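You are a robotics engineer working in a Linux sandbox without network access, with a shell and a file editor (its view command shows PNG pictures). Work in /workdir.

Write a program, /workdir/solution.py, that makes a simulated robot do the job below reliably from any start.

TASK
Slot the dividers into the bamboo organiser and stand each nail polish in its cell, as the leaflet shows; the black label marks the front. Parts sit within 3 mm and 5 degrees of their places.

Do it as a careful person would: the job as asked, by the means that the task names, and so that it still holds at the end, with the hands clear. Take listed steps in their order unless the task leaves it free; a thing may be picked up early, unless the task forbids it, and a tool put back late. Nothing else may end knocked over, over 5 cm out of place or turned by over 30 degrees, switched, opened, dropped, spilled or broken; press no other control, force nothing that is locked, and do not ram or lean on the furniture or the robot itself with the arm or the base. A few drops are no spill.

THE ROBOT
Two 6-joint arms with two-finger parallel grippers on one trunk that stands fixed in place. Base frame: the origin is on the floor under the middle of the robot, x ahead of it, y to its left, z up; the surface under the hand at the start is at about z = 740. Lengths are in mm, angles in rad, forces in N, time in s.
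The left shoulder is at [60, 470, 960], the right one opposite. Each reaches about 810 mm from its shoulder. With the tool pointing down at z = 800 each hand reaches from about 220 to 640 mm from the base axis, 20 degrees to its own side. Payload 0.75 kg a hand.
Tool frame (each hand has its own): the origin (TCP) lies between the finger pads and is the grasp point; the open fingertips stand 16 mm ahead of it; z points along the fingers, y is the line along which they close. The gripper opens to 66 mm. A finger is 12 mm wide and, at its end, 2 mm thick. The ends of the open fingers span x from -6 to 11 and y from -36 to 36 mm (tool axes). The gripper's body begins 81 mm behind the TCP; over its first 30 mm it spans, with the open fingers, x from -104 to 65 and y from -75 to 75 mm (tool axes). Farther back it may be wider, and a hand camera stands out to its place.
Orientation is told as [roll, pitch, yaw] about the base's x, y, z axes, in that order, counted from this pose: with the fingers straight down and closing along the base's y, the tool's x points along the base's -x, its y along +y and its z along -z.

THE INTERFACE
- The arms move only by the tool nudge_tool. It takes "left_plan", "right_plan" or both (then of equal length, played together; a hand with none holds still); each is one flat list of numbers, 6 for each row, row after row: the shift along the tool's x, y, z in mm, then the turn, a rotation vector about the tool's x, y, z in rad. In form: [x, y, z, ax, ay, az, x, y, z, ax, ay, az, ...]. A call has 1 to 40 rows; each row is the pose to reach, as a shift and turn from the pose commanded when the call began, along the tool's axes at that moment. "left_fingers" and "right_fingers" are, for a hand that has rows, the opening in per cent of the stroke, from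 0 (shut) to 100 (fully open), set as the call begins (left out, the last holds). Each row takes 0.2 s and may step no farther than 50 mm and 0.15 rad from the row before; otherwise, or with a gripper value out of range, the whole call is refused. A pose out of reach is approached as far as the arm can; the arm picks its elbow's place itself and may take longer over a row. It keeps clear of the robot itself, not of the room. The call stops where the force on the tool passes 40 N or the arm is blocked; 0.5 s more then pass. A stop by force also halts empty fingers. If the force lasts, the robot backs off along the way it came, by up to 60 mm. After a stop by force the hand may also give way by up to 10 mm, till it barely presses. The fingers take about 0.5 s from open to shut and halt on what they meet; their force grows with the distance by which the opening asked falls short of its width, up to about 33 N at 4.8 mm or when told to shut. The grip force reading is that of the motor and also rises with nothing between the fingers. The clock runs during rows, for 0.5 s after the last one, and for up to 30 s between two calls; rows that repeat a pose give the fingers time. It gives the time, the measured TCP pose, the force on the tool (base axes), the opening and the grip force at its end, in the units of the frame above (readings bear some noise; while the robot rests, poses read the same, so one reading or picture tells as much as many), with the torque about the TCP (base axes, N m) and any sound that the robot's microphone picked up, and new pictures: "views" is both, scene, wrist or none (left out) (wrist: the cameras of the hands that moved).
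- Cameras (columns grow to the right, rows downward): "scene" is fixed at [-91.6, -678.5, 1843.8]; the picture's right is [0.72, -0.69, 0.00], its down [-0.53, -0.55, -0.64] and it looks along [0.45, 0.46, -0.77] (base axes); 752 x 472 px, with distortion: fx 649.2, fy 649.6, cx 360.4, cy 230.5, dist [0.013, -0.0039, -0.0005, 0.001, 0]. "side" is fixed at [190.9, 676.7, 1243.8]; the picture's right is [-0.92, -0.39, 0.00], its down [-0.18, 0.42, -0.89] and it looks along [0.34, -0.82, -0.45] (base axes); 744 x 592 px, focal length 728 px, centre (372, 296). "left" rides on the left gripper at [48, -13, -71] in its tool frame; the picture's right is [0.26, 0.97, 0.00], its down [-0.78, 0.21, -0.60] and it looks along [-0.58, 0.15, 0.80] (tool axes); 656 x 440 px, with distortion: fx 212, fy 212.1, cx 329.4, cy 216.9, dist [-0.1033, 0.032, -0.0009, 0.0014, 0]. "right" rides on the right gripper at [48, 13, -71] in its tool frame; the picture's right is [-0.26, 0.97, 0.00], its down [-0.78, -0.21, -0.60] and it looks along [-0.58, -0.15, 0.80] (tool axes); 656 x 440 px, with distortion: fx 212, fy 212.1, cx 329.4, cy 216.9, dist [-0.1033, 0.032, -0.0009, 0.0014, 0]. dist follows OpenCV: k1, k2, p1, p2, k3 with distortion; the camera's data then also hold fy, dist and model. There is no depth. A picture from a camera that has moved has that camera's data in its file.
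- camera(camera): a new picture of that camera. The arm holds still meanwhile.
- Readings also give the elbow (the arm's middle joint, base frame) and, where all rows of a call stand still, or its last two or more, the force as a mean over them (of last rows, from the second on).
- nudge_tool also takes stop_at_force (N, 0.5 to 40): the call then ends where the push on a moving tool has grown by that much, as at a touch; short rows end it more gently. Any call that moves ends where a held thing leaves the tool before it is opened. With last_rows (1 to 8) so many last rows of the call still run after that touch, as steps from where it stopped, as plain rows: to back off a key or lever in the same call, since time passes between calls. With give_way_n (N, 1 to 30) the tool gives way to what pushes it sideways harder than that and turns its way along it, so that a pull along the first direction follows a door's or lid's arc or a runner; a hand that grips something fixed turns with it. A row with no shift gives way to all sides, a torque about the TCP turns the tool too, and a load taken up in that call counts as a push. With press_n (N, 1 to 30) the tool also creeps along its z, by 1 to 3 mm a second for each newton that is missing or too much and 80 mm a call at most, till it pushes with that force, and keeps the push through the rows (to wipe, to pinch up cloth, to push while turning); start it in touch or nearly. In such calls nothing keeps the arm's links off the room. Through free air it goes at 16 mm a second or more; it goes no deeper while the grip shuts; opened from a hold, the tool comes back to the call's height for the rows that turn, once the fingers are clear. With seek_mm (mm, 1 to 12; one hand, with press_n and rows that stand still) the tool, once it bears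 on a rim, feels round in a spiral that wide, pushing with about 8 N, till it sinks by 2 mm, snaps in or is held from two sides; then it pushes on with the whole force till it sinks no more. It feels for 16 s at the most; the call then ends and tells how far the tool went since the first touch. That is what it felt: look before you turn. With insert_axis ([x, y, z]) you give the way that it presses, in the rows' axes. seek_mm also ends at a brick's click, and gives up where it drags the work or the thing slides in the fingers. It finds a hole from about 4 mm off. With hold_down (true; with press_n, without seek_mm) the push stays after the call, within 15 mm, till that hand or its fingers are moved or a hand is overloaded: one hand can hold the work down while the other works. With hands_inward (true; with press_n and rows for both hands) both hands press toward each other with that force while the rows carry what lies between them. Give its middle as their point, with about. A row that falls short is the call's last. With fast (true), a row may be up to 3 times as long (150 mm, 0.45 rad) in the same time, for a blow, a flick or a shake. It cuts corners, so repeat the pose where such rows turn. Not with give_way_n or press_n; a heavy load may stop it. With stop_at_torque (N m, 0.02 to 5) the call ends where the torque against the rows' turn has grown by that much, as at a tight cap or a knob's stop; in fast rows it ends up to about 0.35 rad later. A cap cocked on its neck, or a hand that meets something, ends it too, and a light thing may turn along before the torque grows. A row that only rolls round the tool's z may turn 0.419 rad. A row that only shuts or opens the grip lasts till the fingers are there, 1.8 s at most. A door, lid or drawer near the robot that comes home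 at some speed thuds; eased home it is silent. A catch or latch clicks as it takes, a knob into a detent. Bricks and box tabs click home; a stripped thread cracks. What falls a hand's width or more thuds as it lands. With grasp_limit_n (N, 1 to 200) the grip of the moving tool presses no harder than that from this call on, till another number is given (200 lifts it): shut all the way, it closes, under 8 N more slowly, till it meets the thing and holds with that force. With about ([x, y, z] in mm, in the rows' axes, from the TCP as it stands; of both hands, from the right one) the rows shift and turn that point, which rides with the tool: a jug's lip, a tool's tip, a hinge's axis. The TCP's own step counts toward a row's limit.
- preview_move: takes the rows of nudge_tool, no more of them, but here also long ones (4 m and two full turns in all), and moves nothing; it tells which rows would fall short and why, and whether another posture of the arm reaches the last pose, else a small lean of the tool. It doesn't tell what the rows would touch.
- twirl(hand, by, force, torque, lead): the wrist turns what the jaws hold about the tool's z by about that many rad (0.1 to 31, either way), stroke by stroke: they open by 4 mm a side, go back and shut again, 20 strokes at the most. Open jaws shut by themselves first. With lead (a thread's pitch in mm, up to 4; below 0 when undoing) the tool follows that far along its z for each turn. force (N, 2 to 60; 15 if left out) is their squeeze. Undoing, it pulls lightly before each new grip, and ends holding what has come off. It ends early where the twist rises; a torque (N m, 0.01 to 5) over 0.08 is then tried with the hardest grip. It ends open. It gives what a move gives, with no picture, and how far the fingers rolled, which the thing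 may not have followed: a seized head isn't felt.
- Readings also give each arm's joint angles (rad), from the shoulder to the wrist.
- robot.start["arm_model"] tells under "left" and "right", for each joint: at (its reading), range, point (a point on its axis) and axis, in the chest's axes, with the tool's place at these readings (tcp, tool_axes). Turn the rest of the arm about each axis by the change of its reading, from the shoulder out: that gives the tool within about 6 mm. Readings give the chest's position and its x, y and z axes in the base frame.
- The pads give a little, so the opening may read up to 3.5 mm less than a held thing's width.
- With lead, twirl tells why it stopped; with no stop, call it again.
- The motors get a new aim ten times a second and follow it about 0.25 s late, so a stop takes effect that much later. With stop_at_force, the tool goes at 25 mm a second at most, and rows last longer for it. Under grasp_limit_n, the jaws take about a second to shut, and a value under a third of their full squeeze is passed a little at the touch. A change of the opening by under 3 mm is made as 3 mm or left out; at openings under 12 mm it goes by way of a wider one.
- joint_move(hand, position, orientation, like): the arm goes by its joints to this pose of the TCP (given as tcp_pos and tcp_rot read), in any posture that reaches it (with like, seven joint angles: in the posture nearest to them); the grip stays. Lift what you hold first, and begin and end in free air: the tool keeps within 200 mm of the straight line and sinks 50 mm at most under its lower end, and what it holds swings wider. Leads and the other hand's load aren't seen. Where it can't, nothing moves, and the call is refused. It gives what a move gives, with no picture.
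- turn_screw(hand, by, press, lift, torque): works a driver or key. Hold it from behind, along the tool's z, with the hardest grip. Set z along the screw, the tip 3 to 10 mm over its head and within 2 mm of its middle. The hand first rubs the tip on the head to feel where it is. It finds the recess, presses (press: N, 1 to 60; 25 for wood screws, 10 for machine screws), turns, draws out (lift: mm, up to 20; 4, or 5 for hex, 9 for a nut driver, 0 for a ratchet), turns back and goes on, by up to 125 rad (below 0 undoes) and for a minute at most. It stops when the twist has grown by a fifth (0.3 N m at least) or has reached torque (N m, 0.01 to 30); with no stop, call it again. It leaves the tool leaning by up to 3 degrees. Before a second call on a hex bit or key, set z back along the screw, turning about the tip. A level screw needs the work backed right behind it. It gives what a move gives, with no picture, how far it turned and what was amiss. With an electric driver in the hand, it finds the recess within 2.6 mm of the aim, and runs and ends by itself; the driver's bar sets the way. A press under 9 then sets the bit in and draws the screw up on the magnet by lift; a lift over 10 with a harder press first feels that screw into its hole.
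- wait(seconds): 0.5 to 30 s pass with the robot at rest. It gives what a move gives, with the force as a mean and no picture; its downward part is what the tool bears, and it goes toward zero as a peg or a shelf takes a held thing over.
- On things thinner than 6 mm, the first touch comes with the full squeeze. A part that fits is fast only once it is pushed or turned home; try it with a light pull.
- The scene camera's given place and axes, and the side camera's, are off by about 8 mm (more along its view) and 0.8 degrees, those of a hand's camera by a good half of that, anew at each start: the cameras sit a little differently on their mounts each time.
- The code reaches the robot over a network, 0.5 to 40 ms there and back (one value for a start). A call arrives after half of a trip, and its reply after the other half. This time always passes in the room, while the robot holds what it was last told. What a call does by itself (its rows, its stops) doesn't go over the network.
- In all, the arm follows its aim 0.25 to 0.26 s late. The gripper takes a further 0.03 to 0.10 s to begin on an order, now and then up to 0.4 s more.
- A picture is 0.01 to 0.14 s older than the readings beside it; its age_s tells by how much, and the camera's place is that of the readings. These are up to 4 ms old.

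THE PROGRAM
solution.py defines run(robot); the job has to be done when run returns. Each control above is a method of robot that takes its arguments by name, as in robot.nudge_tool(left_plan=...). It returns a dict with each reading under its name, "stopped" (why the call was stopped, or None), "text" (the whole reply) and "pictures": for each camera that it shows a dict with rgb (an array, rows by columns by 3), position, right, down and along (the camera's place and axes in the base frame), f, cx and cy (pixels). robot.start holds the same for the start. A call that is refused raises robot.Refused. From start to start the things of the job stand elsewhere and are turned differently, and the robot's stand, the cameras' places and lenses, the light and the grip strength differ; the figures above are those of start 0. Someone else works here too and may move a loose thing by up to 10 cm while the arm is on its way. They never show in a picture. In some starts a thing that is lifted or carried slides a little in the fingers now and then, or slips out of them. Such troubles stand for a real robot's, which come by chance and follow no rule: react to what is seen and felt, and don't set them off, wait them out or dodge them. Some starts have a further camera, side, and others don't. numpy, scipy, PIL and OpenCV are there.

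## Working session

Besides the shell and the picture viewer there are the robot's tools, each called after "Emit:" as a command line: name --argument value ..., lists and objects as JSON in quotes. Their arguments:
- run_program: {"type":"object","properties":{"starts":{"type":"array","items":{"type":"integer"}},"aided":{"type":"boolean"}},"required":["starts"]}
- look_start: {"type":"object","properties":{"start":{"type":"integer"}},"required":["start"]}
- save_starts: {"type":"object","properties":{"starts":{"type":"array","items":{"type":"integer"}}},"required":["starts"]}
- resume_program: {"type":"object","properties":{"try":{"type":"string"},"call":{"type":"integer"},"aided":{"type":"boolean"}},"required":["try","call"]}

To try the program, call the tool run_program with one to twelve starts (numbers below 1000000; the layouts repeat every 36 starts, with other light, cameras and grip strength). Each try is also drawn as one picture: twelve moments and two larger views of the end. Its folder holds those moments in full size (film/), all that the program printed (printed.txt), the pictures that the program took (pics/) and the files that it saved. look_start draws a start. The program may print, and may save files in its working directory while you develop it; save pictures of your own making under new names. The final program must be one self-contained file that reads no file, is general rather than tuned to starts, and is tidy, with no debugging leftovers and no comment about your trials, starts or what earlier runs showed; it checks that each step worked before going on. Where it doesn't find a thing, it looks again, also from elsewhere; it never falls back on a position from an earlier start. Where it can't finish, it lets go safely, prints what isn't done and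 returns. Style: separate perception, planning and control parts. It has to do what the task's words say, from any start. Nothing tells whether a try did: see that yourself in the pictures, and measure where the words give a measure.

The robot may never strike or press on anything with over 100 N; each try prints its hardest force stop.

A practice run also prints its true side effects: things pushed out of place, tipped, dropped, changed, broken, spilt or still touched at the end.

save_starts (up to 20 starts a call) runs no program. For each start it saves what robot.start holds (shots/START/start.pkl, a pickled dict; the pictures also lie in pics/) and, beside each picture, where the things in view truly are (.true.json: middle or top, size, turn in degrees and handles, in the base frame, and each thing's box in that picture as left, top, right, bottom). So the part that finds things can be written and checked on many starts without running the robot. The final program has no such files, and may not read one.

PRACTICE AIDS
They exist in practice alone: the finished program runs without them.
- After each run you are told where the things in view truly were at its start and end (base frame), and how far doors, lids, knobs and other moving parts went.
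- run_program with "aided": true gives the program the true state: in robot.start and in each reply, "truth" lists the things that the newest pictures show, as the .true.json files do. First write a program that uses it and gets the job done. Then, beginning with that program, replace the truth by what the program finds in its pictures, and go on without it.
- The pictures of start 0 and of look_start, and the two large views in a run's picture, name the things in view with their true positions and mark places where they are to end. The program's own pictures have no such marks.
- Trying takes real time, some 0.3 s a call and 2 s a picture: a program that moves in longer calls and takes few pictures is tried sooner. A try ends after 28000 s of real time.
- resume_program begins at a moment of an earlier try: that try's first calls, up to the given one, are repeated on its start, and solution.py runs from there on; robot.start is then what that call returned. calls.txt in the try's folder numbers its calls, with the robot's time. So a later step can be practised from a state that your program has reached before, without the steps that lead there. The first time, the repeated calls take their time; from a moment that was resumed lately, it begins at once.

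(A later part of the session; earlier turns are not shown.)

```bash
cd /workdir && cat src/80_worker.py
```

```text
# --------------------------------------------------------------------------------------------------
# Control, part 2: looking for things, reaching for them, taking them and setting them down.
# The left hand handles the dividers and the right hand the bottles; the free hand's camera watches.
# --------------------------------------------------------------------------------------------------

SAFE_HEIGHT = TABLE + 130
HELD_DIVIDER, HELD_BOTTLE = spread((1.5, 0.3, 1.2), (0.7, 0.7, 0.3)), spread((2, 2, 1.5), (1.5, 1.5, 0))


def hand_for(name):
    return "right" if name in CELLS else "left"


def other_hand(side):
    return "right" if side == "left" else "left"


class Worker:
    def __init__(self, robot):
        self.scene = Scene(robot.start)
        self.body = Body(robot, self.scene)
        self.tray, self.failed_grips = None, []

    # Looking

    def observe(self, cameras, names):
        """Takes a picture with each camera and refines the named things; gives those that were seen."""
        views = self.body.look(cameras)
        return {name for view in views for name in names if self.scene.track(view, name)}

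    def go_to_lookout(self, lookout):
        free = [side for side in SIDES if not self.scene.held(side)]
        self.travel({side: lookout_pose(side, *lookout) for side in free}, dict.fromkeys(free, FULL_OPENING))

    def search(self, names):
        """Looks from one lookout after another until each of the named things has been seen twice at one place."""
        scene, sightings = self.scene, dict.fromkeys(names, 0)
        for lookout in LOOKOUTS * 2:
            self.go_to_lookout(lookout)
            for side, view in zip(SIDES, self.body.look(SIDES)):
                for name in names:
                    if sightings[name] and scene.track(view, name):
                        sightings[name] += 1
                    elif sightings[name] < 2 and (name == "organiser" or side == hand_for(name)) and scene.find(view, name):
                        sightings[name] = 1
            if min(sightings.values()) >= 2:
                return
        raise Trouble("not found: " + ", ".join(title(name) for name in names if sightings[name] < 2))

    def tour(self, side, stations):
        """Yields a picture from each pose of one hand, while the other keeps out of the way."""
        for tool in stations:
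            self.travel({side: tool, other_hand(side): lookout_pose(other_hand(side), *LOOKOUTS[-1])}, {side: FULL_OPENING})
            view, = self.body.look([side])
            self.scene.locate([view], "organiser")
            self.scene.track(view, "rack")
            yield view

    def seek(self, name):
        """Looks for a lost part, round where it was last and then from afar, until three pictures agree on its pose."""
        scene, side, suspected, sightings = self.scene, hand_for(name), None, 0
        for holder in ("organiser", "rack"):
            scene.loosen(holder, level_spread(4, 1))
        point = last = np.r_[apply(scene.pose(name), middle_of(name))[:2], TABLE + 25]
        for afar in (False, False, True, False):
            stations = [] if afar else viewpoints(scene.chains[side], point)
            views = []
            for view in self.tour(side, stations if len(stations) > 1 else [lookout_pose(side, *lookout) for lookout in LOOKOUTS]):
                seen = sightings > 0 and scene.track(view, name)
                if seen is False:
                    scene.lose(name)
                    sightings, seen = 0, scene.find(view, name, suspected)
                sightings += bool(seen)
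                if sightings == 3:
                    return
                views.append(view)
            suspected = scene.suspect(views, name, last)
            point = point if suspected is None else apply(suspected, middle_of(name))
        scene.lose(name)
        raise Trouble(f"{title(name)} is not to be found")

    def expect(self, cameras, name):
        """Makes sure where a thing is, and first what carries it. Its neighbours are brought up to date on the way."""
        scene, views = self.scene, self.body.look(cameras)
        holder = scene.parent(name) if name in PARTS else name
        if holder != "table" and scene.locate(views, holder) is False:
            self.search([holder])
        elif name in PARTS and scene.locate(views, name) is False:
            raise Trouble(f"{title(name)} is not where it was")
        elif name in CELLS:
            for other in scene.others(name):
                if other in CELLS and distance(scene.pose(other), scene.pose(name), 0) < 120:
                    scene.locate(views, other)

    def see_held(self, side, views, shift, degrees):
        """Sees how a part lies in the fingers, in which it may have slid and pivoted by about so much."""
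        scene, name = self.scene, self.scene.held(side)
        for size in ((shift, degrees), (10, 10), (10, 25)):
            scene.loosen(name, pivot_spread(scene.pose(f"{side} fingers", name), *size))
            if scene.locate(views, name):
                return
        raise Trouble(f"{title(name)} is not seen in the fingers")

    def watch(self, side, shift, degrees):
        """Looks from both hands at the organiser and at what this hand holds."""
        scene, before = self.scene, self.scene.pose("organiser")
        scene.loosen("organiser", level_spread(1.0, 0.3))
        views = self.body.look([other_hand(side), side])
        if not scene.locate(views, "organiser"):
            self.search(["organiser"])
        elif distance(before, scene.pose("organiser")) < 20:
            return self.see_held(side, views, shift, degrees)
        raise Trouble("the organiser has been moved")

    def watcher(self, side, point, line=None):
        """The goal of the free hand for watching this one at work at a point."""
        other = other_hand(side)
        tool = watching_pose(self.scene.chains[other], point, line)
        return {other: lookout_pose(other, *LOOKOUTS[-1]) if tool is None else tool}

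    def outlines(self, but=None):
        """What is covered of the table, the organiser aside."""
        loose = [name for name in self.scene.others(but) if name in PARTS and self.scene.parent(name) == "table"]
        return [self.tray] + [self.scene.outline(name) for name in ["rack"] + loose]

    # Moving

    def raised(self, side, place, rise):
        """The pose lifted, and leant away from the shoulder by as little as keeps it within reach."""
        chain, goal = self.scene.chains[side], shifted(place, Z * rise)
        axis = turn(Z, heading(chain, goal[:3, 3])) @ -Y
        leant = (pose(goal[:3, 3], turn(axis, angle) @ goal[:3, :3]) for angle in np.radians(np.arange(0, 40)))
        return next((place for place in leant if chain.overreach(place) < 0), goal)

    def lift(self, sides, rise, **options):
        self.body.move({side: self.raised(side, self.body.tool(side), rise) for side in sides}, **options)

    def safe_height(self, side, goal, clear):
        """The tool's height at which what it holds stays this far over the table as it turns on its way to a goal."""
        scene, name = self.scene, self.scene.held(side)
        if not name:
            return SAFE_HEIGHT
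        points = apply(scene.pose(name, f"{side} tool"), scene.shapes[name].surface())
        return TABLE + clear - min((points @ tool[2, :3]).min() for tool in scene.chains[side].line(self.body.tool(side), goal, 60))

    def travel(self, goals, openings=None, clear=FLOOR + BOTTLE_LIFT):
        """Takes hands to poses by way of a safe height."""
        routes = {}
        for side, goal in goals.items():
            start, height = self.body.tool(side), self.safe_height(side, goal, clear)
            far = np.linalg.norm(gap(start, goal)[[0, 1, 3, 4, 5]] * (1, 1, 100, 100, 100)) > 15
            routes[side] = [self.raised(side, place, height - place[2, 3]) for place in (start, goal)
                            if far and place[2, 3] < height - 3] + [goal]
        self.body.move(routes, openings=openings)

    def reach_for(self, name, plan, watcher):
        """Brings open fingers down round a thing, following it if it is moved. The plan gives each hand's grip."""
        scene, body = self.scene, self.body
        for _ in range(4):
            before, grips = scene.pose(name), plan()
            self.travel({**watcher, **{side: self.raised(side, backed(grip.tool, 65), 0) for side, grip in grips.items()}},
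                        {**dict.fromkeys(watcher, FULL_OPENING), **{side: grip.opening for side, grip in grips.items()}})
            for heights in ((28,), (10, 0)):
                self.expect(list(grips), name)
                goals = {side: scene.pose(name) @ inverse(before) @ grip.tool for side, grip in grips.items()}
                if distance(before, scene.pose(name)) > 15 or any(distance(body.tool(side), goals[side]) > 150 for side in goals):
                    break
                body.descend(goals, heights)
            else:
                return grips
        raise Trouble(f"{title(name)} does not stay where it is seen")

    def close_on(self, name, grips):
        """Shuts the fingers and makes sure that they hold something as wide as was planned."""
        self.body.fingers(dict.fromkeys(grips, 0))
        if not all(max(grip.width - 6, 1.5) < self.scene.opening[side] < grip.width + 3 for side, grip in grips.items()):
            raise Trouble(f"{title(name)} is not in the fingers")

    def take(self, name):
        """Takes hold of a part. If that fails, the part has to be looked for anew."""
        scene, side = self.scene, hand_for(name)

        def plan():
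            grip = plan_grip(scene, scene.chains[side], name, self.failed_grips)
            if grip is None:
                raise Trouble(f"{title(name)} is out of reach")
            return {side: grip}

        goal = scene.pose("organiser") @ PARTS[name]
        points = [np.r_[place[:2, 3], TABLE + RIM + 15] for place in (goal, scene.pose(name))]
        nearest = min(points, key=lambda point: abs(point[1] - scene.chains[other_hand(side)].shoulder[1]))
        try:
            self.close_on(name, self.reach_for(name, plan, self.watcher(side, nearest, goal[:3, 0] if name in SLOTS else None)))
        except Trouble:
            scene.lose(name)
            self.failed_grips += [self.body.tool(side)] * self.body.shut[side]
            raise
        scene.pinch(side, name, HELD_BOTTLE if name in CELLS else HELD_DIVIDER)

    def set_down(self, side):
        """Sets the held part down where it can be taken better."""
        scene, body, name = self.scene, self.body, self.scene.held(side)
        for _ in range(3):
            rest = plan_rest(scene, side, self.outlines(name) + [scene.outline("organiser")])
            if rest is None:
                raise Trouble(f"there is no place to set {title(name)} down")
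            tool, point = rest @ scene.pose(f"{side} tool", name), apply(rest, middle_of(name))
            self.travel({side: self.raised(side, tool, 45), **self.watcher(side, point + Z * 40, None if name in CELLS else rest[:3, 0])})
            views = body.look([other_hand(side), side])
            for holder in ("organiser", "rack"):
                scene.locate(views, holder)
            self.see_held(side, views, 6, 5)
            if distance(tool, rest @ scene.pose(f"{side} tool", name)) < 25:
                break
        tool = rest @ scene.pose(f"{side} tool", name)
        body.move({side: shifted(tool, Z * 12)}, step=10)
        body.move({side: shifted(tool, Z * -3)}, step=4, free=False)
        scene.place(name, scene.support(name, rest), rest, spread(4, (1.5, 1.5, 0 if name in CELLS else 1.5)))
        self.let_go(side, scene.opening[side] + 16)

    def let_go(self, side, opening, rise=75):
        self.body.fingers({side: opening})
        self.body.move({side: self.raised(side, backed(self.body.tool(side), rise), 0)}, step=15)

    def recover(self):
        """Lets go of whatever is not carried, and lifts both hands clear."""
        body, scene = self.body, self.scene
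        shut = [side for side in SIDES if body.shut[side] and not scene.held(side)]
        if shut:
            body.fingers({side: scene.opening[side] + 14 for side in shut})
        for side in SIDES:
            height = TABLE + 280 if body.arms[side].flipped else SAFE_HEIGHT
            if body.tool(side)[2, 3] < height - 15:
                self.lift([side], height - body.tool(side)[2, 3], step=15, free=False)
        for side in SIDES:
            if body.arms[side].flipped or not body.arms[side].in_step:
                body.get_in_step(side)
```

```bash
cd /workdir && cat src/60_planning.py src/65_places.py
```

```text
# --------------------------------------------------------------------------------------------------
# Planning, part 1: grips. A part is best taken so that it can go straight to its place. One that has
# fallen is taken as it can be, and set down where it can be taken better.
# --------------------------------------------------------------------------------------------------

Grip = collections.namedtuple("Grip", "tool opening width")

TILTS = np.radians([10, 15, 20, 25, 30, 34, 38, 42])
DIVIDER_TILTS = TILTS[:6]
TURNS = np.array([flat_pose(0, 0, 0, angle) for angle in np.radians(np.arange(0, 360, 10))])
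TURNING_COSTS = 30 * np.minimum(np.abs(wrap(np.radians(np.arange(0, 360, 10)))), 0.5)
EASY_REACH, DETOUR = 18.0, 90.0
DIVIDER_LIFT, BOTTLE_LIFT = 62.0, BOTTLE_HEIGHT + 20
STAND_FRONT, STAND_TOP = 188.0, 845.0
HAND_CORNERS = np.array([(x, side * y, z) for x, y, z in ((67, 28, -71), (40, 75, -81), (-40, 75, -81), (-115, 25, -95))
                         for side in (-1, 1)], float)
WALL_OPENING, DIVIDER_OPENING, EDGE_OPENING, BOTTLE_OPENING, BOTTLE_RELEASE = 38.0, 19.0, 56.0, 44.0, 32.0


def heading(chain, points):
    return np.arctan2(points[..., 1] - chain.shoulder[1], points[..., 0] - chain.shoulder[0])


def askew(chain, tools):
    """How far the tool is turned from facing away from the shoulder."""
    return np.abs(wrap(np.arctan2(-tools[..., 0, 1], tools[..., 1, 1]) - heading(chain, tools[..., :3, 3])))


def tilt_of(held):
    """The tool's tilt when it holds an upright part at this pose in the part's frame."""
    return np.arctan2(-held[..., 2, 0], -held[..., 2, 2])


def backed(tool, way):
    """The tool drawn back, as nearly upward as can be without moving its fingers sideways."""
    return shifted(tool, way * unit(Z - tool[:3, 1] * tool[2, 1]))


def strain(chain, tools, lift):
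    """The overreach with the tool at these poses or lifted from them; infinite on the robot's stand."""
    lifted = tools + pose(Z * lift) - np.eye(4)
    corners = (tools[..., None, :3, :3] @ HAND_CORNERS[:, :, None])[..., 0] + tools[..., None, :3, 3]
    on_stand = ((corners[..., 0] < STAND_FRONT) & (corners[..., 2] < STAND_TOP)).any(-1)
    return np.where(on_stand, np.inf, np.maximum(chain.overreach(tools), chain.overreach(lifted)))


def effort(overreach, tilt=0.0):
    """A cost that prefers an upright tool and a bent arm."""
    return np.where(overreach > 0, np.inf, np.degrees(np.abs(tilt)) + 1.2 * np.maximum(overreach + EASY_REACH, 0))


def crowding(grip, obstacles):
    """A cost of how deep some points lie in the hand, with 3 mm to spare, as its fingers open or shut."""
    local = apply(inverse(grip.tool), obstacles)
    boxes = np.vstack([hand_shape(opening).boxes for opening in np.linspace(grip.width, grip.opening, 3)])
    local = local[(np.abs(local[:, 1]) < 81) & (np.abs(local[:, 0] + 26) < 100) & (local[:, 2] < 21)][:, None]
    depth = np.minimum(local - boxes[:, 0], boxes[:, 1] - local).min(-1).max(initial=-3) + 3
    return 5 * depth + 3 * max(depth - 5, 0) ** 2


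def lowest_point(grip):
    """The height of the open fingers' lowest point, or of the hand's less some room to spare."""
    fingers = np.vstack([(hull + Y * grip.opening / 2) * (1, side, 1) for hull in FINGER_HULLS for side in (-1, 1)])
    return min(apply(grip.tool, fingers)[:, 2].min(), apply(grip.tool, HAND_CORNERS)[:, 2].min() - 20)


def cheapest(chain, options, obstacles, floor):
    """Of some (cost, grip) pairs, the grip that is best when crowding is counted in; or None."""
    least, best = np.inf, None
    for cost, grip in sorted(options, key=lambda option: option[0]):
        if cost >= least:
            break
        if lowest_point(grip) > floor:
            cost += crowding(grip, obstacles)
            if cost < least and chain.is_easy(grip.tool):
                least, best = cost, grip
    return best


def top_grip(along, tilt, depth):
    """The tool's pose for holding a top edge that runs along x, the fingers centred on a point of it."""
    return tool_pose((along + (5 + depth) * np.sin(tilt), 0, -depth), 0, tilt)


def best_hold(kind, tilt):
    """Dividers are held deep, and midway between two notches, so that the fingers end up inside cells."""
    return (0 if kind == "long" else -PITCH / 2), tilt, (15 if tilt < 0.48 else 10)


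def serves(kind, held):
    """Whether a divider that is held so can go into its slot, the fingers passing those that it crosses."""
    tilt = tilt_of(held)
    along = np.abs(held[..., 0, 3] - (5 - held[..., 2, 3]) * np.sin(tilt))
    placed = along < PITCH + 5 if kind == "long" else np.abs(along - PITCH / 2) < 9
    return placed & (held[..., 1, 1] > 0.9) & (tilt > -0.05) & (tilt < 0.65)


def facing_away(chain, place):
    """A divider's pose or the same turned end for end, whichever points away from the shoulder."""
    return nearest_half_turn(place, flat_pose(0, 0, 0, heading(chain, place[:3, 3])))


def face_grips(chain, kind, place, slot):
    """Grips on a divider's faces, with their costs. The shutting fingers right a leaning one about its bottom edge."""
    end, holds, costs = DIVIDER_HALF[kind] - 10, [], []
    for along, tilt, depth in itertools.product(np.unique(np.clip(grid_lines(21) / 2, -end, end)),
                                                (-0.26, 0, *DIVIDER_TILTS, 0.8), (15, 10, 5)):
        best_along, _, deepest = best_hold(kind, tilt)
        if depth <= deepest:
            holds.append(top_grip(along, tilt, depth))
            costs.append(abs(along - best_along) / 1.2 + 5 * (deepest - depth) + 200 * max(0.17 - tilt, 0))
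    holds, lean = np.array(holds), np.arctan2(place[2, 1], place[2, 2])
    in_slot = np.where(serves(kind, holds), strain(chain, slot @ holds, DIVIDER_LIFT), np.inf)
    for hand_lean, facing in itertools.product(np.radians([0, 15, 30, 45]), (np.eye(4), HALF_TURN)):
        if -0.13 < abs(lean) - hand_lean < 0.95:
            slant = lean - np.copysign(hand_lean, lean)
            tools = place @ turn_about(-Z * DIVIDER_HEIGHT, X, -slant) @ pose(-10 * np.sin(slant) * Y) @ facing @ holds
            here = strain(chain, tools, DIVIDER_LIFT)
            efforts = np.minimum(effort(np.maximum(here, in_slot), tilt_of(holds)), DETOUR + effort(here, tilt_of(holds)))
            for tool, cost in zip(tools, costs + efforts + 6 * askew(chain, tools) + 40 * abs(slant) + 20 * hand_lean):
                yield cost, Grip(tool, DIVIDER_OPENING + 62 * abs(np.sin(slant)), DIVIDER_THICKNESS)


def edge_grips(chain, kind, place):
    """Grips across the long edges of a divider that lies about flat, with their costs."""
    flat = place @ pose(-Z * DIVIDER_HEIGHT / 2, turn(X, -np.copysign(np.pi / 2, place[2, 1])))
    alongs = np.r_[grid_lines(3 if kind == "long" else 4), np.multiply((-1, 1), DIVIDER_HALF[kind] - 7)]
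    for facing, along, tilt in itertools.product((np.eye(4), HALF_TURN), alongs, np.radians(np.arange(-24, 37, 12))):
        tool = flat @ facing @ tool_pose((along, 0, 5 * abs(np.sin(tilt)) - 3.5), 0, tilt) @ pose((-3.5, 0, -15.6))
        if flat[2, 2] > 0.8:
            cost = 2 * DETOUR + effort(strain(chain, tool, DIVIDER_LIFT), tilt) + abs(along) / 6 + 6 * askew(chain, tool)
            yield cost, Grip(tool, EDGE_OPENING, DIVIDER_HEIGHT)


def entry_pose(kind, inset, near, far):
    """A divider in its slot's frame: drawn back by inset from the near wall, its ends this high over the rim."""
    half = DIVIDER_HALF[kind]
    return pose((inset - half, 0, near), turn(Y, (near - far) / (2 * half))) @ pose((half, 0, DIVIDER_HEIGHT))


def cap_grip(tilt, yaw=0.0, cap=Z * CAP_MIDDLE):
    """The tool's pose with the pads on the middle of a bottle's cap."""
    return tool_pose(cap, yaw, tilt) @ pose(-PAD_MIDDLE)


def cell_costs(chain, tools, obstacles):
    """The cost of standing a bottle in its cell with the tool at each of these poses."""
    costs = effort(strain(chain, tools, BOTTLE_LIFT)) + np.where(askew(chain, tools) < 1.2, 6 * askew(chain, tools), np.inf)
    for index in np.flatnonzero(np.isfinite(costs)):
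        costs[index] += crowding(Grip(tools[index], BOTTLE_RELEASE, 2 * CAP_RADIUS), obstacles)
    return costs


def standing_grips(chain, place, cell, obstacles):
    """Grips on a standing bottle, with their costs; the best ones let it stand in its cell turned as it is now."""
    for tilt in (*TILTS[2:], 0.9, 1.05, 1.2):
        tools, in_cell = place @ TURNS @ cap_grip(tilt), cell_costs(chain, cell @ TURNS @ cap_grip(tilt), obstacles)
        costs = effort(strain(chain, tools, BOTTLE_LIFT), tilt) + 6 * askew(chain, tools)
        for index, (tool, cost) in enumerate(zip(tools, costs)):
            onward = (in_cell + np.roll(TURNING_COSTS, index)).min() if tilt <= TILTS[-1] else np.inf
            yield cost + min(onward, DETOUR), Grip(tool, BOTTLE_OPENING, 2 * CAP_RADIUS)


def lying_grips(chain, place):
    """Grips on a fallen bottle's cap, with their costs; the best ones let the hand stand it up."""
    for half_turns, tilt in itertools.product((0, 1), np.radians(np.arange(-50, 66, 5))):
        tool = cap_grip(tilt, np.arctan2(place[1, 2], place[0, 2]) + half_turns * np.pi, apply(place, Z * CAP_MIDDLE))
        upright = tilt_of(inverse(place) @ tool)
        if abs(upright) < 2.0:
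            cost = effort(strain(chain, tool, BOTTLE_LIFT), tilt / 2) + 6 * askew(chain, tool) + 40 * abs(upright - 0.2)
            yield cost + DETOUR * (not -0.9 < upright < 1.3), Grip(tool, BOTTLE_OPENING, 2 * CAP_RADIUS)


def plan_grip(scene, chain, name, failed):
    """The best grip on a part, however it stands or lies, shunning the tool poses that have failed; or None."""
    place, goal, obstacles = scene.pose(name), scene.pose("organiser") @ PARTS[name], scene.obstacles(name)
    if name in SLOTS:
        kind = DIVIDER_KINDS[name]
        options = [*face_grips(chain, kind, place, facing_away(chain, goal)), *edge_grips(chain, kind, place)]
    else:
        options = standing_grips(chain, place, goal, obstacles) if scene.is_upright(name) else lying_grips(chain, place)
    options = [(cost + 25 * sum(np.linalg.norm(grip.tool[:3, 3] - tool[:3, 3]) < 20 for tool in failed), grip) for cost, grip in options]
    floor = min(TABLE + FLOOR + 1, apply(place, scene.shapes[name].surface())[:, 2].min() - 2.5)
    return cheapest(chain, options, obstacles, floor)


def plan_turn(scene, chain, colour):
    """The turn with which the held bottle is best stood in its cell, or None if it is not held fit for that."""
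    held = scene.pose("right tool", colour)
    costs = TURNING_COSTS + cell_costs(chain, scene.pose("organiser") @ CELLS[colour] @ TURNS @ held, scene.obstacles(colour))
    return TURNS[costs.argmin()] if costs.min() < DETOUR and -0.2 < tilt_of(held) < 0.95 else None


def clearance(places, half, outlines):
    """The gap between a rectangle at each of these poses and the nearest of some convex outlines or the stand."""
    local = np.c_[rectangle(np.eye(4), half), np.zeros(4), np.ones(4)]
    corners = (places[..., None, :2, :] @ local[:, :, None])[..., 0]
    gaps = [corners[..., 0].min(-1) - STAND_FRONT + 22]
    for outline in outlines:
        normals = np.broadcast_to(unit((np.roll(outline, 1, 0) - outline)[:, ::-1] * (1, -1)), places.shape[:-2] + outline.shape)
        axes = np.concatenate([places[..., :2, :2], np.swapaxes(normals, -1, -2)], -1)
        own, other = corners @ axes, outline @ axes
        gaps.append(np.maximum(own.min(-2) - other.max(-2), other.min(-2) - own.max(-2)).max(-1))
    return np.min(gaps, axis=0)


def table_rests(chain, name, held, points, outlines):
    """Poses of a held part on free spots of the table, with their costs: upright, else lying, else as it hangs."""
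    span = np.vstack(outlines)[:, 1]
    spots = np.array([flat_pose(x, y, TABLE, heading(chain, np.array([x, y])) + yaw) for x in range(280, 500, 35)
                      for y in np.arange(span.min() - 70, span.max() + 70, 35) for yaw in np.linspace(-1.2, 1.2, 7)])
    room = clearance(spots, (40 if name in CELLS else DIVIDER_HALF[DIVIDER_KINDS[name]], 40), outlines)
    spots, room = spots[room > 15], room[room > 15]
    costs = np.abs(np.linalg.norm(spots[:, :2, 3] - chain.shoulder[:2], axis=1) - 380) / 10 + np.maximum(50 - room, 0) / 2
    tilts = {0.2: 3 * DETOUR, tilt_of(held): 0} if abs(held[2, 1]) < 0.5 else {0.0: 3 * DETOUR}
    if name in CELLS:
        tilts[tilt_of(held) - np.copysign(np.pi / 2, tilt_of(held))] = 2 * DETOUR
    for tilt, extra in tilts.items():
        place = tool_pose((0, 0, 0), 0, tilt) @ inverse(held)
        place = shifted(place, -np.r_[apply(place, middle_of(name))[:2], apply(place, points)[:, 2].min()])
        yield from zip(costs + extra, spots @ place)


def rim_rest(organiser, held):
    """A divider held by its edges, laid flat across the organiser so that a finger can get under its top edge."""
    up = -np.sign(held[1, 2]) * Z
    lying = pose((0, 97, RIM + DIVIDER_THICKNESS / 2), np.array([np.cross(up, Y), up, Y]).T)
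    return nearest_half_turn(organiser, np.eye(4)) @ lying


def plan_rest(scene, side, outlines):
    """The pose at which to set the held part down, or None."""
    chain, name, width = scene.chains[side], scene.held(side), scene.opening[side]
    held = scene.pose(f"{side} tool", name)
    rests = list(table_rests(chain, name, held, scene.shapes[name].surface(), outlines))
    if name in SLOTS and width > DIVIDER_HEIGHT / 2:
        rests.append((0, rim_rest(scene.pose("organiser"), held)))
    tools = np.array([place @ held for _, place in rests]).reshape(-1, 4, 4)
    costs = [cost for cost, _ in rests] + effort(strain(chain, tools, DIVIDER_LIFT)) + 6 * askew(chain, tools)
    grip = cheapest(chain, [(cost, Grip(tool, width + 16, width)) for cost, tool in zip(costs, tools)], scene.obstacles(name), TABLE - 3)
    return None if grip is None else grip.tool @ inverse(held)
# --------------------------------------------------------------------------------------------------
# Planning, part 2: where the organiser has to stand for the left hand to reach all its slots and the
# right hand all its cells, how it gets there, and where the cameras look from.
# --------------------------------------------------------------------------------------------------

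MOST_EFFORT = 48.0
LOOKOUTS = ((500, 230, 1030, 0.0, 0.2), (540, 340, 990, -0.3, 0.1), (350, 170, 1000, -0.2, 0.5), (330, 180, 1030, 0.0, 0.0),
            (380, 420, 1030, 0.3, 0.1))


def wall_grips(side):
    """The tool's poses, in the organiser's frame, for holding either side wall; the least tilted first."""
    return [facing @ pose((0, (1 if side == "left" else -1) * (ORGANISER_HALF[1] - 6), RIM)) @ top_grip(x, tilt, 4)
            for tilt in TILTS for x in (-0.5 * PITCH, 0.5 * PITCH, -1.5 * PITCH) for facing in (np.eye(4), HALF_TURN)]


def wall_costs(chain, side, places):
    """The effort of each wall grip (first axis) with the organiser at each pose."""
    costs = []
    for grip in wall_grips(side):
        tools = places @ grip
        outward = np.where(tools[..., 0, 0] < 0, 0, np.inf)
        costs.append(effort(strain(chain, tools, 30), tilt_of(grip)) + outward)
    return np.array(costs)


def plan_wall_grips(chains, path):
    """A grip for each hand that serves for as much of the path as can be, and how many poses that is."""
    costs = {side: np.maximum.accumulate(wall_costs(chains[side], side, path), axis=1) for side in SIDES}
    count = min(np.isfinite(costs[side]).sum(1).max() for side in SIDES)
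    return {side: wall_grips(side)[costs[side][:, count - 1].argmin()] for side in SIDES}, count


def divider_strain(chain, places, kind, tilt):
    """The strain of holding a divider at these poses, with the tool facing away from the shoulder."""
    away = ((places[..., :2, 3] - chain.shoulder[:2]) * places[..., :2, 0]).sum(-1) >= 0
    return strain(chain, np.where(away[..., None, None], places, places @ HALF_TURN) @ top_grip(*best_hold(kind, tilt)), DIVIDER_LIFT)


def bottle_strain(chain, feet, tilt):
    """The strain of holding a bottle at these feet, or carrying it over them, with the tool facing away from the shoulder."""
    out, _, up = apply(cap_grip(tilt), chain.wrist)
    radius = np.linalg.norm(feet[..., :2] - chain.shoulder[:2], axis=-1) + out
    return np.maximum(*[chain.excess(radius, feet[..., 2] + lift + up - chain.shoulder[2]) for lift in (0, BOTTLE_LIFT)])


def stage_efforts(chains, places, stage):
    """The least effort of putting in each part of a stage (first axis) with the organiser at each pose."""
    if stage == "bottles":
        strains = [[bottle_strain(chains["right"], (places @ cell)[..., :3, 3], tilt) for tilt in TILTS] for cell in CELLS.values()]
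    else:
        strains = [[divider_strain(chains["left"], places @ slot, stage, tilt) for tilt in DIVIDER_TILTS]
                   for name, slot in SLOTS.items() if DIVIDER_KINDS[name] == stage]
    return np.array([np.min([effort(s, tilt) for s, tilt in zip(by_tilt, TILTS)], axis=0) for by_tilt in strains])


class SlideMap:
    """The poses to which both hands can slide the organiser past some outlines, and the best ways there."""

    GRID = np.arange(296, 700, 8.0), np.arange(-256, 200, 8.0), np.radians(np.arange(-70, 41, 5))
    SCALE = np.array([1, 1, 130])

    def __init__(self, chains, start, outlines):
        self.chains, self.height = chains, start[2, 3]
        self.facing = np.eye(4) if start[0, 0] > 0 else HALF_TURN
        cells = np.vstack([self._cell(start), list(itertools.product(*self.GRID))])
        places = np.tile(pose(Z * self.height), (len(cells), 1, 1))
        places[:, :2, 3], places[:, :3, :3] = cells[:, :2], Rotation.from_rotvec(np.outer(cells[:, 2], Z)).as_matrix()
        room = clearance(places, ORGANISER_HALF, outlines)
        free = room > min(4, room[0] - 4)
        for side in SIDES:
            free[free] = np.isfinite(wall_costs(chains[side], side, places[free])).any(0)
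        free[0] = True
        self.cells, self.places, self.room = cells[free], places[free] @ self.facing, room[free]
        first, second = cKDTree(self.cells * self.SCALE).query_pairs(18.5, output_type="ndarray").T
        length = np.linalg.norm((self.cells[first] - self.cells[second]) * self.SCALE, axis=1) + 0.01
        tightness = np.maximum(18 - np.minimum(self.room[first], self.room[second]), 0)
        graph = coo_matrix((length * (1 + (tightness / 8) ** 2), (first, second)), (len(self.cells),) * 2)
        self.travel, self.previous = dijkstra(graph, directed=False, indices=0, return_predecessors=True)

    def _cell(self, place):
        return np.r_[place[:2, 3], yaw_of(place @ self.facing)]

    def path(self, goal):
        """Poses from the start to the goal, or as near to it as the organiser gets."""
        misses = np.linalg.norm((self.cells - self._cell(goal)) * self.SCALE, axis=1)
        index = np.where(np.isfinite(self.travel), misses, np.inf).argmin()
        cells = [self._cell(goal)] if misses[index] < 12 else []
        while index >= 0:
            cells.insert(0, self.cells[index])
            index = self.previous[index]
        cells = np.array(cells)
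        for _ in range(3):
            cells[1:-1] = (cells[:-2] + cells[1:-1] + cells[2:]) / 3
        return np.array([flat_pose(x, y, self.height, yaw) @ self.facing for x, y, yaw in cells])

    def workplace(self, stages):
        """The pose that suits the first stage and as many after it as can be, or None."""
        usable = np.isfinite(self.travel) & (self.room > 7)
        places = self.places[usable]
        travel = (self.travel[usable] / 25 + np.maximum(15 - self.room[usable], 0)
                  + 5 * np.abs(self.cells[usable, 2] - self.cells[0, 2]))
        by_stage = [stage_efforts(self.chains, places, stage) for stage in stages]
        for count in range(len(stages), 0, -1):
            efforts = np.concatenate(by_stage[:count])
            costs = np.where(efforts.max(0) < MOST_EFFORT - 8, (efforts.max(0) + efforts.mean(0)) / 2 + travel, np.inf)
            if np.isfinite(costs).any():
                return places[costs.argmin()]
        return None


def lookout_pose(side, x, y, z, yaw, tilt):
    sign = 1 if side == "left" else -1
    return tool_pose((x, sign * y, z), sign * yaw, tilt)


def viewpoints(chain, point):
    """Poses of the tool for its camera to look down at a point from the left, from the right and from straight behind."""
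    yaw, found = heading(chain, point), []
    for roll in (-0.4, 0.4, 0.0):
        tools = (turn_about(point, turn(Z, yaw) @ X, roll) @ tool_pose(point, yaw, tilt) @ pose((55, 0, -220))
                 for tilt in (0.2, 0.05, 0.4, -0.15, 0.6, 0.8))
        found += itertools.islice((tool for tool in tools if chain.overreach(tool) < -10 and chain.is_easy(tool)), 1)
    return found


def watching_pose(chain, point, line=None):
    """The tool's pose for the free hand's camera to look at a point from its own side, and well across a line there; or None."""
    options = []
    for degrees, away, tilt in itertools.product(range(50, 161, 10), (300, 250), (55, 40, 25)):
        yaw = -np.sign(chain.shoulder[1]) * np.radians(degrees)
        eye = point + turn(Z, yaw) @ (-away, 0, 0.57 * away)
        tool = tool_pose(eye, yaw, np.radians(tilt)) @ pose((-48, 0, 71))
        cramped = (max(chain.overreach(tool) + 15, 0) + max(eye[0] - 620, 0)
                   + max(270 - np.linalg.norm(apply(tool, chain.wrist) - chain.shoulder), 0))
        lengthwise = 0 if line is None else max(0.64 - abs(line @ turn(Z, yaw) @ Y), 0)
        options.append((abs(degrees - 110) / 10 - away / 25 - tilt / 10 + cramped + 40 * lengthwise, tool))
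    return next((tool for _, tool in sorted(options, key=lambda option: option[0]) if chain.posture(tool) is not None), None)
```

```bash
cd /workdir && cat src/50_scene.py src/70_control.py
```

```text
# --------------------------------------------------------------------------------------------------
# Perception, part 3: what stands where. Things are frames in the estimate that have a shape.
# --------------------------------------------------------------------------------------------------

SIDES = ("left", "right")
JOINT_OFFSETS = np.diag(np.array([0.025, 0.015, 0.015, 0.045, 0.025, 0.05]) ** 2)
WOBBLE = spread(0.7, 0.15)


def level_spread(shift, degrees):
    return spread((shift, shift, 0.2), (0.05, 0.05, degrees))


def pivot_spread(fingers, shift, degrees):
    """The covariance of a held thing that slides between the pads and pivots about them."""
    effect = adjoint(fingers @ pose(PAD_MIDDLE))
    return effect @ spread((shift, 0.1, shift), (0.3, degrees, 0.3)) @ effect.T


def told_tool(reply, side):
    rotation = Rotation.from_euler("xyz", reply[f"{side}_tcp_rot"]).as_matrix()
    return pose(reply[f"{side}_tcp_pos"], rotation @ DOWNWARD)


def told_camera(picture):
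    axes = np.array([picture["right"], picture["down"], picture["along"]]).T
    return pose(picture["position"], Rotation.from_matrix(axes).as_matrix())


class Scene(Estimate):
    def __init__(self, start):
        super().__init__()
        self.chains, self.casts, self.angles, self.opening, self.shapes, self.lost = {}, {}, {}, {}, {}, set()
        self.put("table", None, pose((0, 0, TABLE)), spread((0, 0, 2), 0.05))
        chest = pose(start["chest position"], np.array(start["chest axes"]).T)
        for side in SIDES:
            self.chains[side] = Chain(start["arm_model"][side], chest)
            self.put_arm(f"{side} arm", self.chains[side], JOINT_OFFSETS)
            self.put(f"{side} tool", f"{side} arm", np.eye(4), WOBBLE)
            self.put(f"{side} fingers", f"{side} tool", np.eye(4), spread(0.2, 0.15))
            mount = inverse(told_tool(start, side)) @ told_camera(start["pictures"][side])
            self.put(f"{side} camera", f"{side} tool", mount, spread((3.5, 3.5, 6.5), 0.4))
            view = View(start["pictures"][side], f"{side} camera")
            view.mask_fingers(inverse(mount), start[f"{side}_gripper_width"])
            self.casts[side] = view.colour_cast()
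        self.read(start)

    def read(self, reply):
        """Takes over the joints' and the grippers' readings."""
        for side in SIDES:
            angles = self.chains[side].refine(np.array(reply[f"{side}_joint angles"])[Chain.JOINTS], reply[f"{side}_tcp_pos"])
            travel = np.abs(angles - self.angles.get(side, angles)).max()
            if travel > 0.002:
                self.fade(f"{side} tool", 0.85 * np.exp(-travel / 0.3), WOBBLE)
            self.angles[side], self.opening[side] = angles, reply[f"{side}_gripper_width"]
            self.frames[f"{side} arm"].read(angles)

    def view(self, picture, side):
        """A hand camera's picture made ready for fitting; empty fingers in it tell how the camera sits on the hand."""
        view = View(picture, f"{side} camera", self.casts[side])
        if not self.held(side) and self.opening[side] > 15:
            fit = Fit(view, finger_shape(self.opening[side]), *self.predict(f"{side} fingers", view.camera), [])
            if fit.share > 0.75:
                self.learn(f"{side} fingers", view.camera, fit)
        view.mask_fingers(self.pose(f"{side} tool", view.camera), self.opening[side])
        view.place = self.pose(view.camera)
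        return view

    # What is where

    def knows(self, name):
        return name in self.frames and bool(self.members(name))

    def parent(self, name):
        return self.frames[name].parent

    def held(self, side):
        return next((name for name in self.shapes if self.parent(name) == f"{side} fingers"), None)

    def is_upright(self, name):
        return self.pose(name)[2, 2] > 0.94

    def others(self, *names):
        """The things whose poses are known, but for these."""
        return [other for other in self.shapes if other not in names and other not in self.lost]

    def members(self, name):
        """The things whose edges are fitted together under this name."""
        carried = [other for other in SLOTS if other in self.shapes and self.parent(other) == name and self.is_upright(other)]
        return carried + [name] * (name in self.shapes)

    def shape(self, name):
        members = self.members(name)
        if members != [name]:
            return joined([(self.shapes[member], self.pose(member, name)) for member in members])
        return FALLEN_DIVIDERS[DIVIDER_KINDS[name]] if name in SLOTS and not self.is_upright(name) else self.shapes[name]

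    def obstacles(self, but):
        """Points on all things that stand about, but for one."""
        return np.vstack([apply(self.pose(name), self.shapes[name].surface()) for name in self.others(but)]
                         + [apply(self.pose("rack"), RACK_POSTS)])

    def outline(self, name):
        """The rectangle that a thing covers on the table."""
        if name == "rack":
            return rectangle(self.pose(name), RACK_HALF)
        points = apply(self.pose(name), self.shapes[name].surface())[:, :2]
        return cv2.boxPoints(cv2.minAreaRect(points.astype(np.float32))).astype(float)

    def support(self, name, where):
        """What carries a thing at this pose along, if it moves."""
        for holder, half in (("organiser", ORGANISER_HALF), ("rack", RACK_HALF)) if name in PARTS else ():
            if holder in self.frames and (np.abs(apply(inverse(self.pose(holder)) @ where, middle_of(name))[:2]) < half).all():
                return holder
        return "table"

    def place(self, name, parent, where, covariance):
        """Puts a thing at a pose in the base frame, to move with the parent from now on."""
        self.put(name, parent, inverse(self.pose(parent)) @ where, covariance)

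    def lose(self, name):
        """Gives up a part's pose, but for where it was last."""
        self.place(name, "table", self.pose(name), spread(10, 3))
        self.lost.add(name)

    def pinch(self, side, name, covariance):
        """Hands a part over to shut fingers, which have turned it square to their pads and centred it."""
        local = self.pose(name, f"{side} fingers")
        if name in CELLS:
            pivot, across = Z * CAP_MIDDLE, unit(Y - local[:3, 2] * local[1, 2])
        elif self.opening[side] > DIVIDER_HEIGHT / 2:
            pivot, across = middle_of(name), local[:3, 2] * np.sign(local[1, 2])
        else:
            local = nearest_half_turn(local, pose(rotation=DOWNWARD))
            pivot, across = -Z * DIVIDER_HEIGHT, local[:3, 1] * np.sign(local[1, 1])
        local = turn_about(apply(local, pivot), unit(np.cross(across, Y)), np.arccos(min(across[1], 1))) @ local
        self.put(name, f"{side} fingers", shifted(local, -Y * apply(local, pivot)[1]), covariance)

    # What the pictures show

    def fit(self, view, name):
        others = [(self.shapes[other], self.pose(other, view.camera)) for other in self.others(*self.members(name))]
        others += [(hand_shape(self.opening[side]), self.pose(f"{side} tool", view.camera))
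                   for side in SIDES if view.camera != f"{side} camera"]
        guess, covariance = self.predict(name, view.camera)
        return Fit(view, self.shape(name), guess, 1.5 * covariance, others)

    def take_in(self, view, name, fit):
        self.learn(name, view.camera, fit)
        view.place = self.pose(view.camera)

    def track(self, view, name):
        """Refines a thing's pose: True if it is seen there, False if it is not, None if it is out of view."""
        fit = self.fit(view, name)
        if fit.in_view < 15:
            return None
        if fit.share < 0.55:
            return False
        self.take_in(view, name, fit)
        return True

    def locate(self, views, name):
        """Like track, for several pictures; but the organiser and the rack are also searched for in them."""
        seen = [self.track(view, name) for view in views]
        if True in seen or False not in seen:
            return True in seen or None
        return name not in PARTS and any(self.find(view, name) for view in views)

    def find(self, view, name, suspected=None):
        """Searches a picture for a thing and puts it at the guess that fits best; if none does, all stays as it was."""
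        new, before = not self.knows(name), (dict(self.frames), dict(self.shapes), self.covariance.copy())
        if new:
            self._introduce(name)
        best = None
        for where, covariance in self._guesses(view, name, new) + self._variants(name, suspected):
            self.place(name, self.support(name, where), where, covariance)
            fit = self.fit(view, name)
            if fit.share > 0.6 and fit.count >= (15 if name in CELLS else 30 if name in SLOTS else 80):
                best = max(best or (0,), (fit.count * fit.share, where, covariance, fit), key=lambda option: option[0])
        if best is None:
            self.frames, self.shapes, self.covariance = before
            return False
        _, where, covariance, fit = best
        slack = 0 if name in SLOTS else spread((60, 60, 0), (0, 0, 0 if name in CELLS else 20))
        self.place(name, self.support(name, where), where, covariance + slack * (where[2, 2] > 0.999))
        self.take_in(view, name, fit)
        self.lost.discard(name)
        return True

    def _introduce(self, name):
        self.put(name, "table", np.eye(4), np.zeros((6, 6)))
        if name == "rack":
            for divider, kind in DIVIDER_KINDS.items():
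                self.put(divider, "rack", RACK_PLACES[divider], spread((0.7, 0.4, 0.2), (0.5, 0.1, 0.2)))
                self.shapes[divider] = DIVIDERS[kind]
        else:
            self.shapes[name] = BottleShape(name) if name in CELLS else ORGANISER

    def _guesses(self, view, name, new):
        """Poses, with covariances, at which a thing may stand upright: a divider does so in its lane or its slot."""
        if name in SLOTS:
            return [(self.pose("rack") @ RACK_PLACES[name], spread((12, 0.7, 1), (1, 1, 0.5))),
                    (self.pose("organiser") @ SLOTS[name], spread((2, 1.5, 10), (1, 4, 0.7)))]
        if name in CELLS:
            taken = [self.pose(other) for other in self.others(name) if other in CELLS]
            return [(where, spread((10, 10, 2), (0.3, 0.3, 0))) for where in propose_bottles(view, name)
                    if all(distance(where, other, 0) > 28 for other in taken)]
        last = self.pose(name)
        return [(nearest_half_turn(where, last), level_spread(14, 5)) for where in propose_wood(view, self.shape(name))
                if new or name == "organiser" or distance(where, last, 0) < 140]

    @staticmethod
    def _variants(name, where):
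        """Poses, with covariances, that a rough pose of a part may stand for."""
        if where is None:
            return []
        if name in SLOTS:
            return [(where @ turn_about(middle_of(name), X, angle), spread((7, 3, 3), (9, 1.5, 1.5))) for angle in (0, np.pi)]
        upright = pose(apply(where, middle_of(name)) - middle_of(name)), spread((5, 5, 3), (0.3, 0.3, 0))
        return [upright] * int(where[2, 2] > 0.9) + [(where, spread(4, (7, 7, 0)))]

    def suspect(self, views, name, near):
        """Where, by pictures from several sides, a lost part seems to stand or lie; or None."""
        known = np.vstack([apply(self.pose(other), self.shapes[other].filling(3.0)) for other in self.others(name)])
        return propose_dropped(views, self.shapes[name], name if name in CELLS else "bamboo", known, near)

    def label_side(self, view):
        """1 if by this picture the label is on the organiser's front wall, -1 if on its back wall; 0 if it cannot tell."""
        place = self.pose("organiser", view.camera)
        eye = inverse(place)[:3, 3]
        side = -int(np.sign(eye[0]))
        wall = -side * ORGANISER_HALF[0] * X
        pixels = view.project(apply(place, [[wall + (0, way * y, z) for way in (-1, 1) for y in stretch for z in (24, 30, 36)]
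                                            for stretch in ((4, 11, 18), (48, 56, 64))]))
        if -side * unit(eye - wall)[0] < 0.2 or not view.is_free(pixels).all():
            return 0
        middle, beside = np.median(view.sample(pixels) @ (1, 0, -1), axis=1)
        return 0 if beside < 10 else side if middle < 0.5 * beside else -side
# --------------------------------------------------------------------------------------------------
# Control, part 1: moving the soft arms. A joint rests short of its aim by a lag that depends on the
# way it last moved; the lags are learnt on the go and put into the rows.
# --------------------------------------------------------------------------------------------------

class Trouble(Exception):
    """A step that did not work."""


class Arm:
    SAG = np.array([0, 8, 3, 0, 0, 0]) / 1000
    FRICTION = np.array([2, 16, 6, 2, 3, 2.5]) / 1000
    LEAST_STEP = 0.0012

    def __init__(self, side, scene):
        self.side, self.scene, self.chain = side, scene, scene.chains[side]
        self.lag = {1: self.SAG - self.FRICTION, -1: self.SAG + self.FRICTION}
        self.way = np.zeros(6)
        self.in_step = False
        self.aim = self.angles - self.SAG

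    @property
    def angles(self):
        return self.scene.angles[self.side]

    @property
    def tool(self):
        return self.scene.pose(f"{self.side} tool")

    @property
    def flipped(self):
        """Whether the wrist has rolled over into its other, cramped posture."""
        return abs(self.angles[3]) > 1.9

    def solve(self, goal, near=None):
        """The joint readings at which the tool truly is at the goal, or None."""
        offsets = self.scene.frames[f"{self.side} arm"].offsets
        end = goal @ inverse(self.scene.frames[f"{self.side} tool"].local)
        angles = self.chain.solve(end, (self.angles if near is None else near) + offsets)
        return None if angles is None else angles - offsets

    def course(self, goals):
        """Joint readings for a series of tool poses; those out of reach on the way are bridged."""
        known, course = [-1], [self.angles]
        for index, goal in enumerate(goals):
            angles = self.solve(goal, course[-1])
            if angles is not None:
                known.append(index)
                course.append(angles)
        if known[-1] != len(goals) - 1:
            raise Trouble(f"the {self.side} hand cannot reach {np.round(goals[-1][:3, 3])}")
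        return np.array([np.interp(range(len(goals)), known, joint) for joint in np.transpose(course)]).T

    @property
    def slack_aim(self):
        return self.angles - (self.lag[1] + self.lag[-1]) / 2

    def eased(self, goal, point):
        """The goal, leant slightly about a point so that the stiff joints need not move the wrist in or out."""
        now, then = (apply(place, self.chain.wrist) - self.chain.shoulder for place in (self.tool, goal))
        lean = (np.hypot(*now[:2]) - np.hypot(*then[:2])) / (then + self.chain.shoulder - point)[2]
        leant = turn_about(point, unit(np.cross(Z, then)), np.clip(lean, -0.018, 0.018)) @ goal
        return leant if self.chain.overreach(leant) < 2 else goal

    def swung(self, goal, anchor, point, shift):
        """The goal, turned by the wrist alone about an anchor so that a point moves sideways, to the anchor's left."""
        axis = unit(apply(goal, self.chain.wrist) - anchor)
        return turn_about(anchor, axis, shift / np.linalg.norm(np.cross(axis, point - anchor))) @ goal

    def aims(self, course):
        """The aims that make the joints follow a course. A joint with no way to go only stops pressing."""
        held, self.way, aims = self.angles.copy(), np.zeros(6), []
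        self.began = held.copy()
        resting = np.clip(held - self.aim, self.lag[1], self.lag[-1])
        for angles in course:
            moves = np.abs(angles - held) > self.LEAST_STEP
            self.way = np.where(moves, np.sign(angles - held), self.way)
            held = np.where(moves | ((angles - held) * self.way > 0), angles, held)
            aims.append(held - np.where(self.way > 0, self.lag[1], np.where(self.way < 0, self.lag[-1], resting)))
        return aims

    def rows(self, aims):
        """The rows of one call, which count from the pose aimed at so far."""
        start = inverse(self.chain.forward(self.aim)[0])
        self.aim = aims[-1]
        return [float(value) for aim in aims for value in pose_twist(start @ self.chain.forward(aim)[0])]

    def step_size(self, first, second):
        """How many rows a change of aim needs at the least."""
        step = gap(self.chain.forward(first)[0], self.chain.forward(second)[0])
        return max(np.linalg.norm(step[:3]) / 45, np.linalg.norm(step[3:]) / 0.13, np.abs(second - first).max() / 0.2)

    def learn_lags(self):
        lags = self.angles - self.aim
        stuck = (self.angles - self.began) * self.way < 0.002
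        for joint in np.flatnonzero(self.way):
            way = int(self.way[joint])
            surprise = lags[joint] - self.lag[way][joint]
            if not stuck[joint]:
                self.lag[way][joint] += 0.7 * surprise
                self.lag[-way][joint] += 0.2 * surprise
            elif surprise * way < 0:
                self.lag[way][joint] += surprise
        middle = (self.lag[1] + self.lag[-1]) / 2
        friction = np.clip(middle - self.lag[1], 0.0005, 2.5 * self.FRICTION)
        self.lag = {1: middle - friction, -1: middle + friction}


class Body:
    """Both arms, their grippers and the cameras. A move that is stopped, or loses its load, raises Trouble."""

    def __init__(self, robot, scene):
        self.robot, self.scene = robot, scene
        self.arms = {side: Arm(side, scene) for side in SIDES}
        self.shut = dict.fromkeys(SIDES, False)

    def tool(self, side):
        return self.arms[side].tool

    def _call(self, control, sides, **arguments):
        before = dict(self.scene.opening)
        reply = control(**arguments)
        self.scene.read(reply)
        stopped = reply["stopped"] or ("a pose was out of reach" if "out of reach" in reply["text"] else None)
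        for side in sides if stopped else ():
            self.arms[side].aim, self.arms[side].in_step = self.arms[side].slack_aim, False
        for side in SIDES:
            name = self.scene.held(side)
            if name and self.scene.opening[side] < before[side] / 3:
                self.scene.lose(name)
                raise Trouble(f"{title(name)} slipped out of the fingers")
        if stopped:
            raise Trouble(stopped)

    def get_in_step(self, side):
        """Goes by the joints to where the hand is, which tells exactly what the arm aims at, and rights its wrist."""
        arm = self.arms[side]
        arm.aim, arm.in_step = arm.slack_aim, True
        place = arm.chain.forward(arm.aim)[0]
        if arm.flipped:
            arm.aim = np.r_[arm.aim[:3], wrap(arm.aim[3] + np.pi), -arm.aim[4], wrap(arm.aim[5] + np.pi)]
        try:
            self._call(self.robot.joint_move, [side], hand=side, position=place[:3, 3].tolist(),
                       orientation=Rotation.from_matrix(place[:3, :3] @ DOWNWARD).as_euler("xyz").tolist(),
                       like=np.insert(arm.aim, 2, 0).tolist())
        except self.robot.Refused:
            arm.aim, arm.in_step = arm.slack_aim, False

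    def play(self, aims, openings=None):
        """Plays aims for one or both arms, in as many rows and calls as they need."""
        rows, options = {side: [] for side in aims}, {}
        last = {side: self.arms[side].aim for side in aims}
        for row in zip(*aims.values()):
            count = int(max(self.arms[side].step_size(last[side], aim) for side, aim in zip(aims, row))) + 1
            for side, aim in zip(aims, row):
                rows[side] += [last[side] + (aim - last[side]) * (i + 1) / count for i in range(count)]
                last[side] = aim
        for side, opening in (openings or {}).items():
            options[f"{side}_fingers"], self.shut[side] = float(min(100 * opening / FULL_OPENING, 100)), opening == 0
        for first in range(0, len(next(iter(rows.values()))), 40):
            before = {side: self.arms[side].aim for side in aims}
            plans = {f"{side}_plan": self.arms[side].rows(rows[side][first:first + 40]) for side in aims}
            try:
                self._call(self.robot.nudge_tool, aims, **plans, **options)
            except self.robot.Refused as refusal:
                for side in aims:
                    self.arms[side].aim = before[side]
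                raise Trouble(f"a move was refused: {refusal}") from refusal

    def follow(self, goals, free=True, openings=None, rest=1):
        """Takes the tools through series of poses, one a row. Lags are learnt where nothing is touched."""
        courses = {side: self.arms[side].course(poses) for side, poses in goals.items()}
        aims = {side: self.arms[side].aims(course) for side, course in courses.items()}
        self.play({side: rows + rows[-1:] * rest for side, rows in aims.items()}, openings)
        for side in goals if free else ():
            self.arms[side].learn_lags()

    def move(self, goals, step=30.0, **options):
        """Moves the tools in straight lines, through a list of poses or to one, at up to step mm a row."""
        poses = {}
        for side, goal in goals.items():
            corners = [self.tool(side)] + (goal if isinstance(goal, list) else [goal])
            poses[side] = [place for start, end in zip(corners, corners[1:]) for place in self.arms[side].chain.line(start, end, step)]
        longest = max(map(len, poses.values()))
        self.follow({side: rows + rows[-1:] * (longest - len(rows)) for side, rows in poses.items()}, **options)

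    def descend(self, goals, heights, tip=(0, 0, 0), step=10.0):
        """Brings a point of the tool down to these heights over its goal in turn, each step mending the last."""
        for height in heights:
            stops = {side: backed(goal, height) for side, goal in goals.items()}
            self.move({side: self.arms[side].eased(stop, apply(stop, tip)) for side, stop in stops.items()}, step=step)

    def fingers(self, openings):
        """Opens or shuts grippers with the arms at rest."""
        aims = {side: self.arms[side].aims([self.arms[side].angles] * 4) for side in openings}
        self.play(aims, openings)

    def look(self, cameras):
        pictures = [self.robot.camera(camera=camera)["pictures"][camera] for camera in cameras]
        return [self.scene.view(picture, camera) for picture, camera in zip(pictures, cameras)]
```

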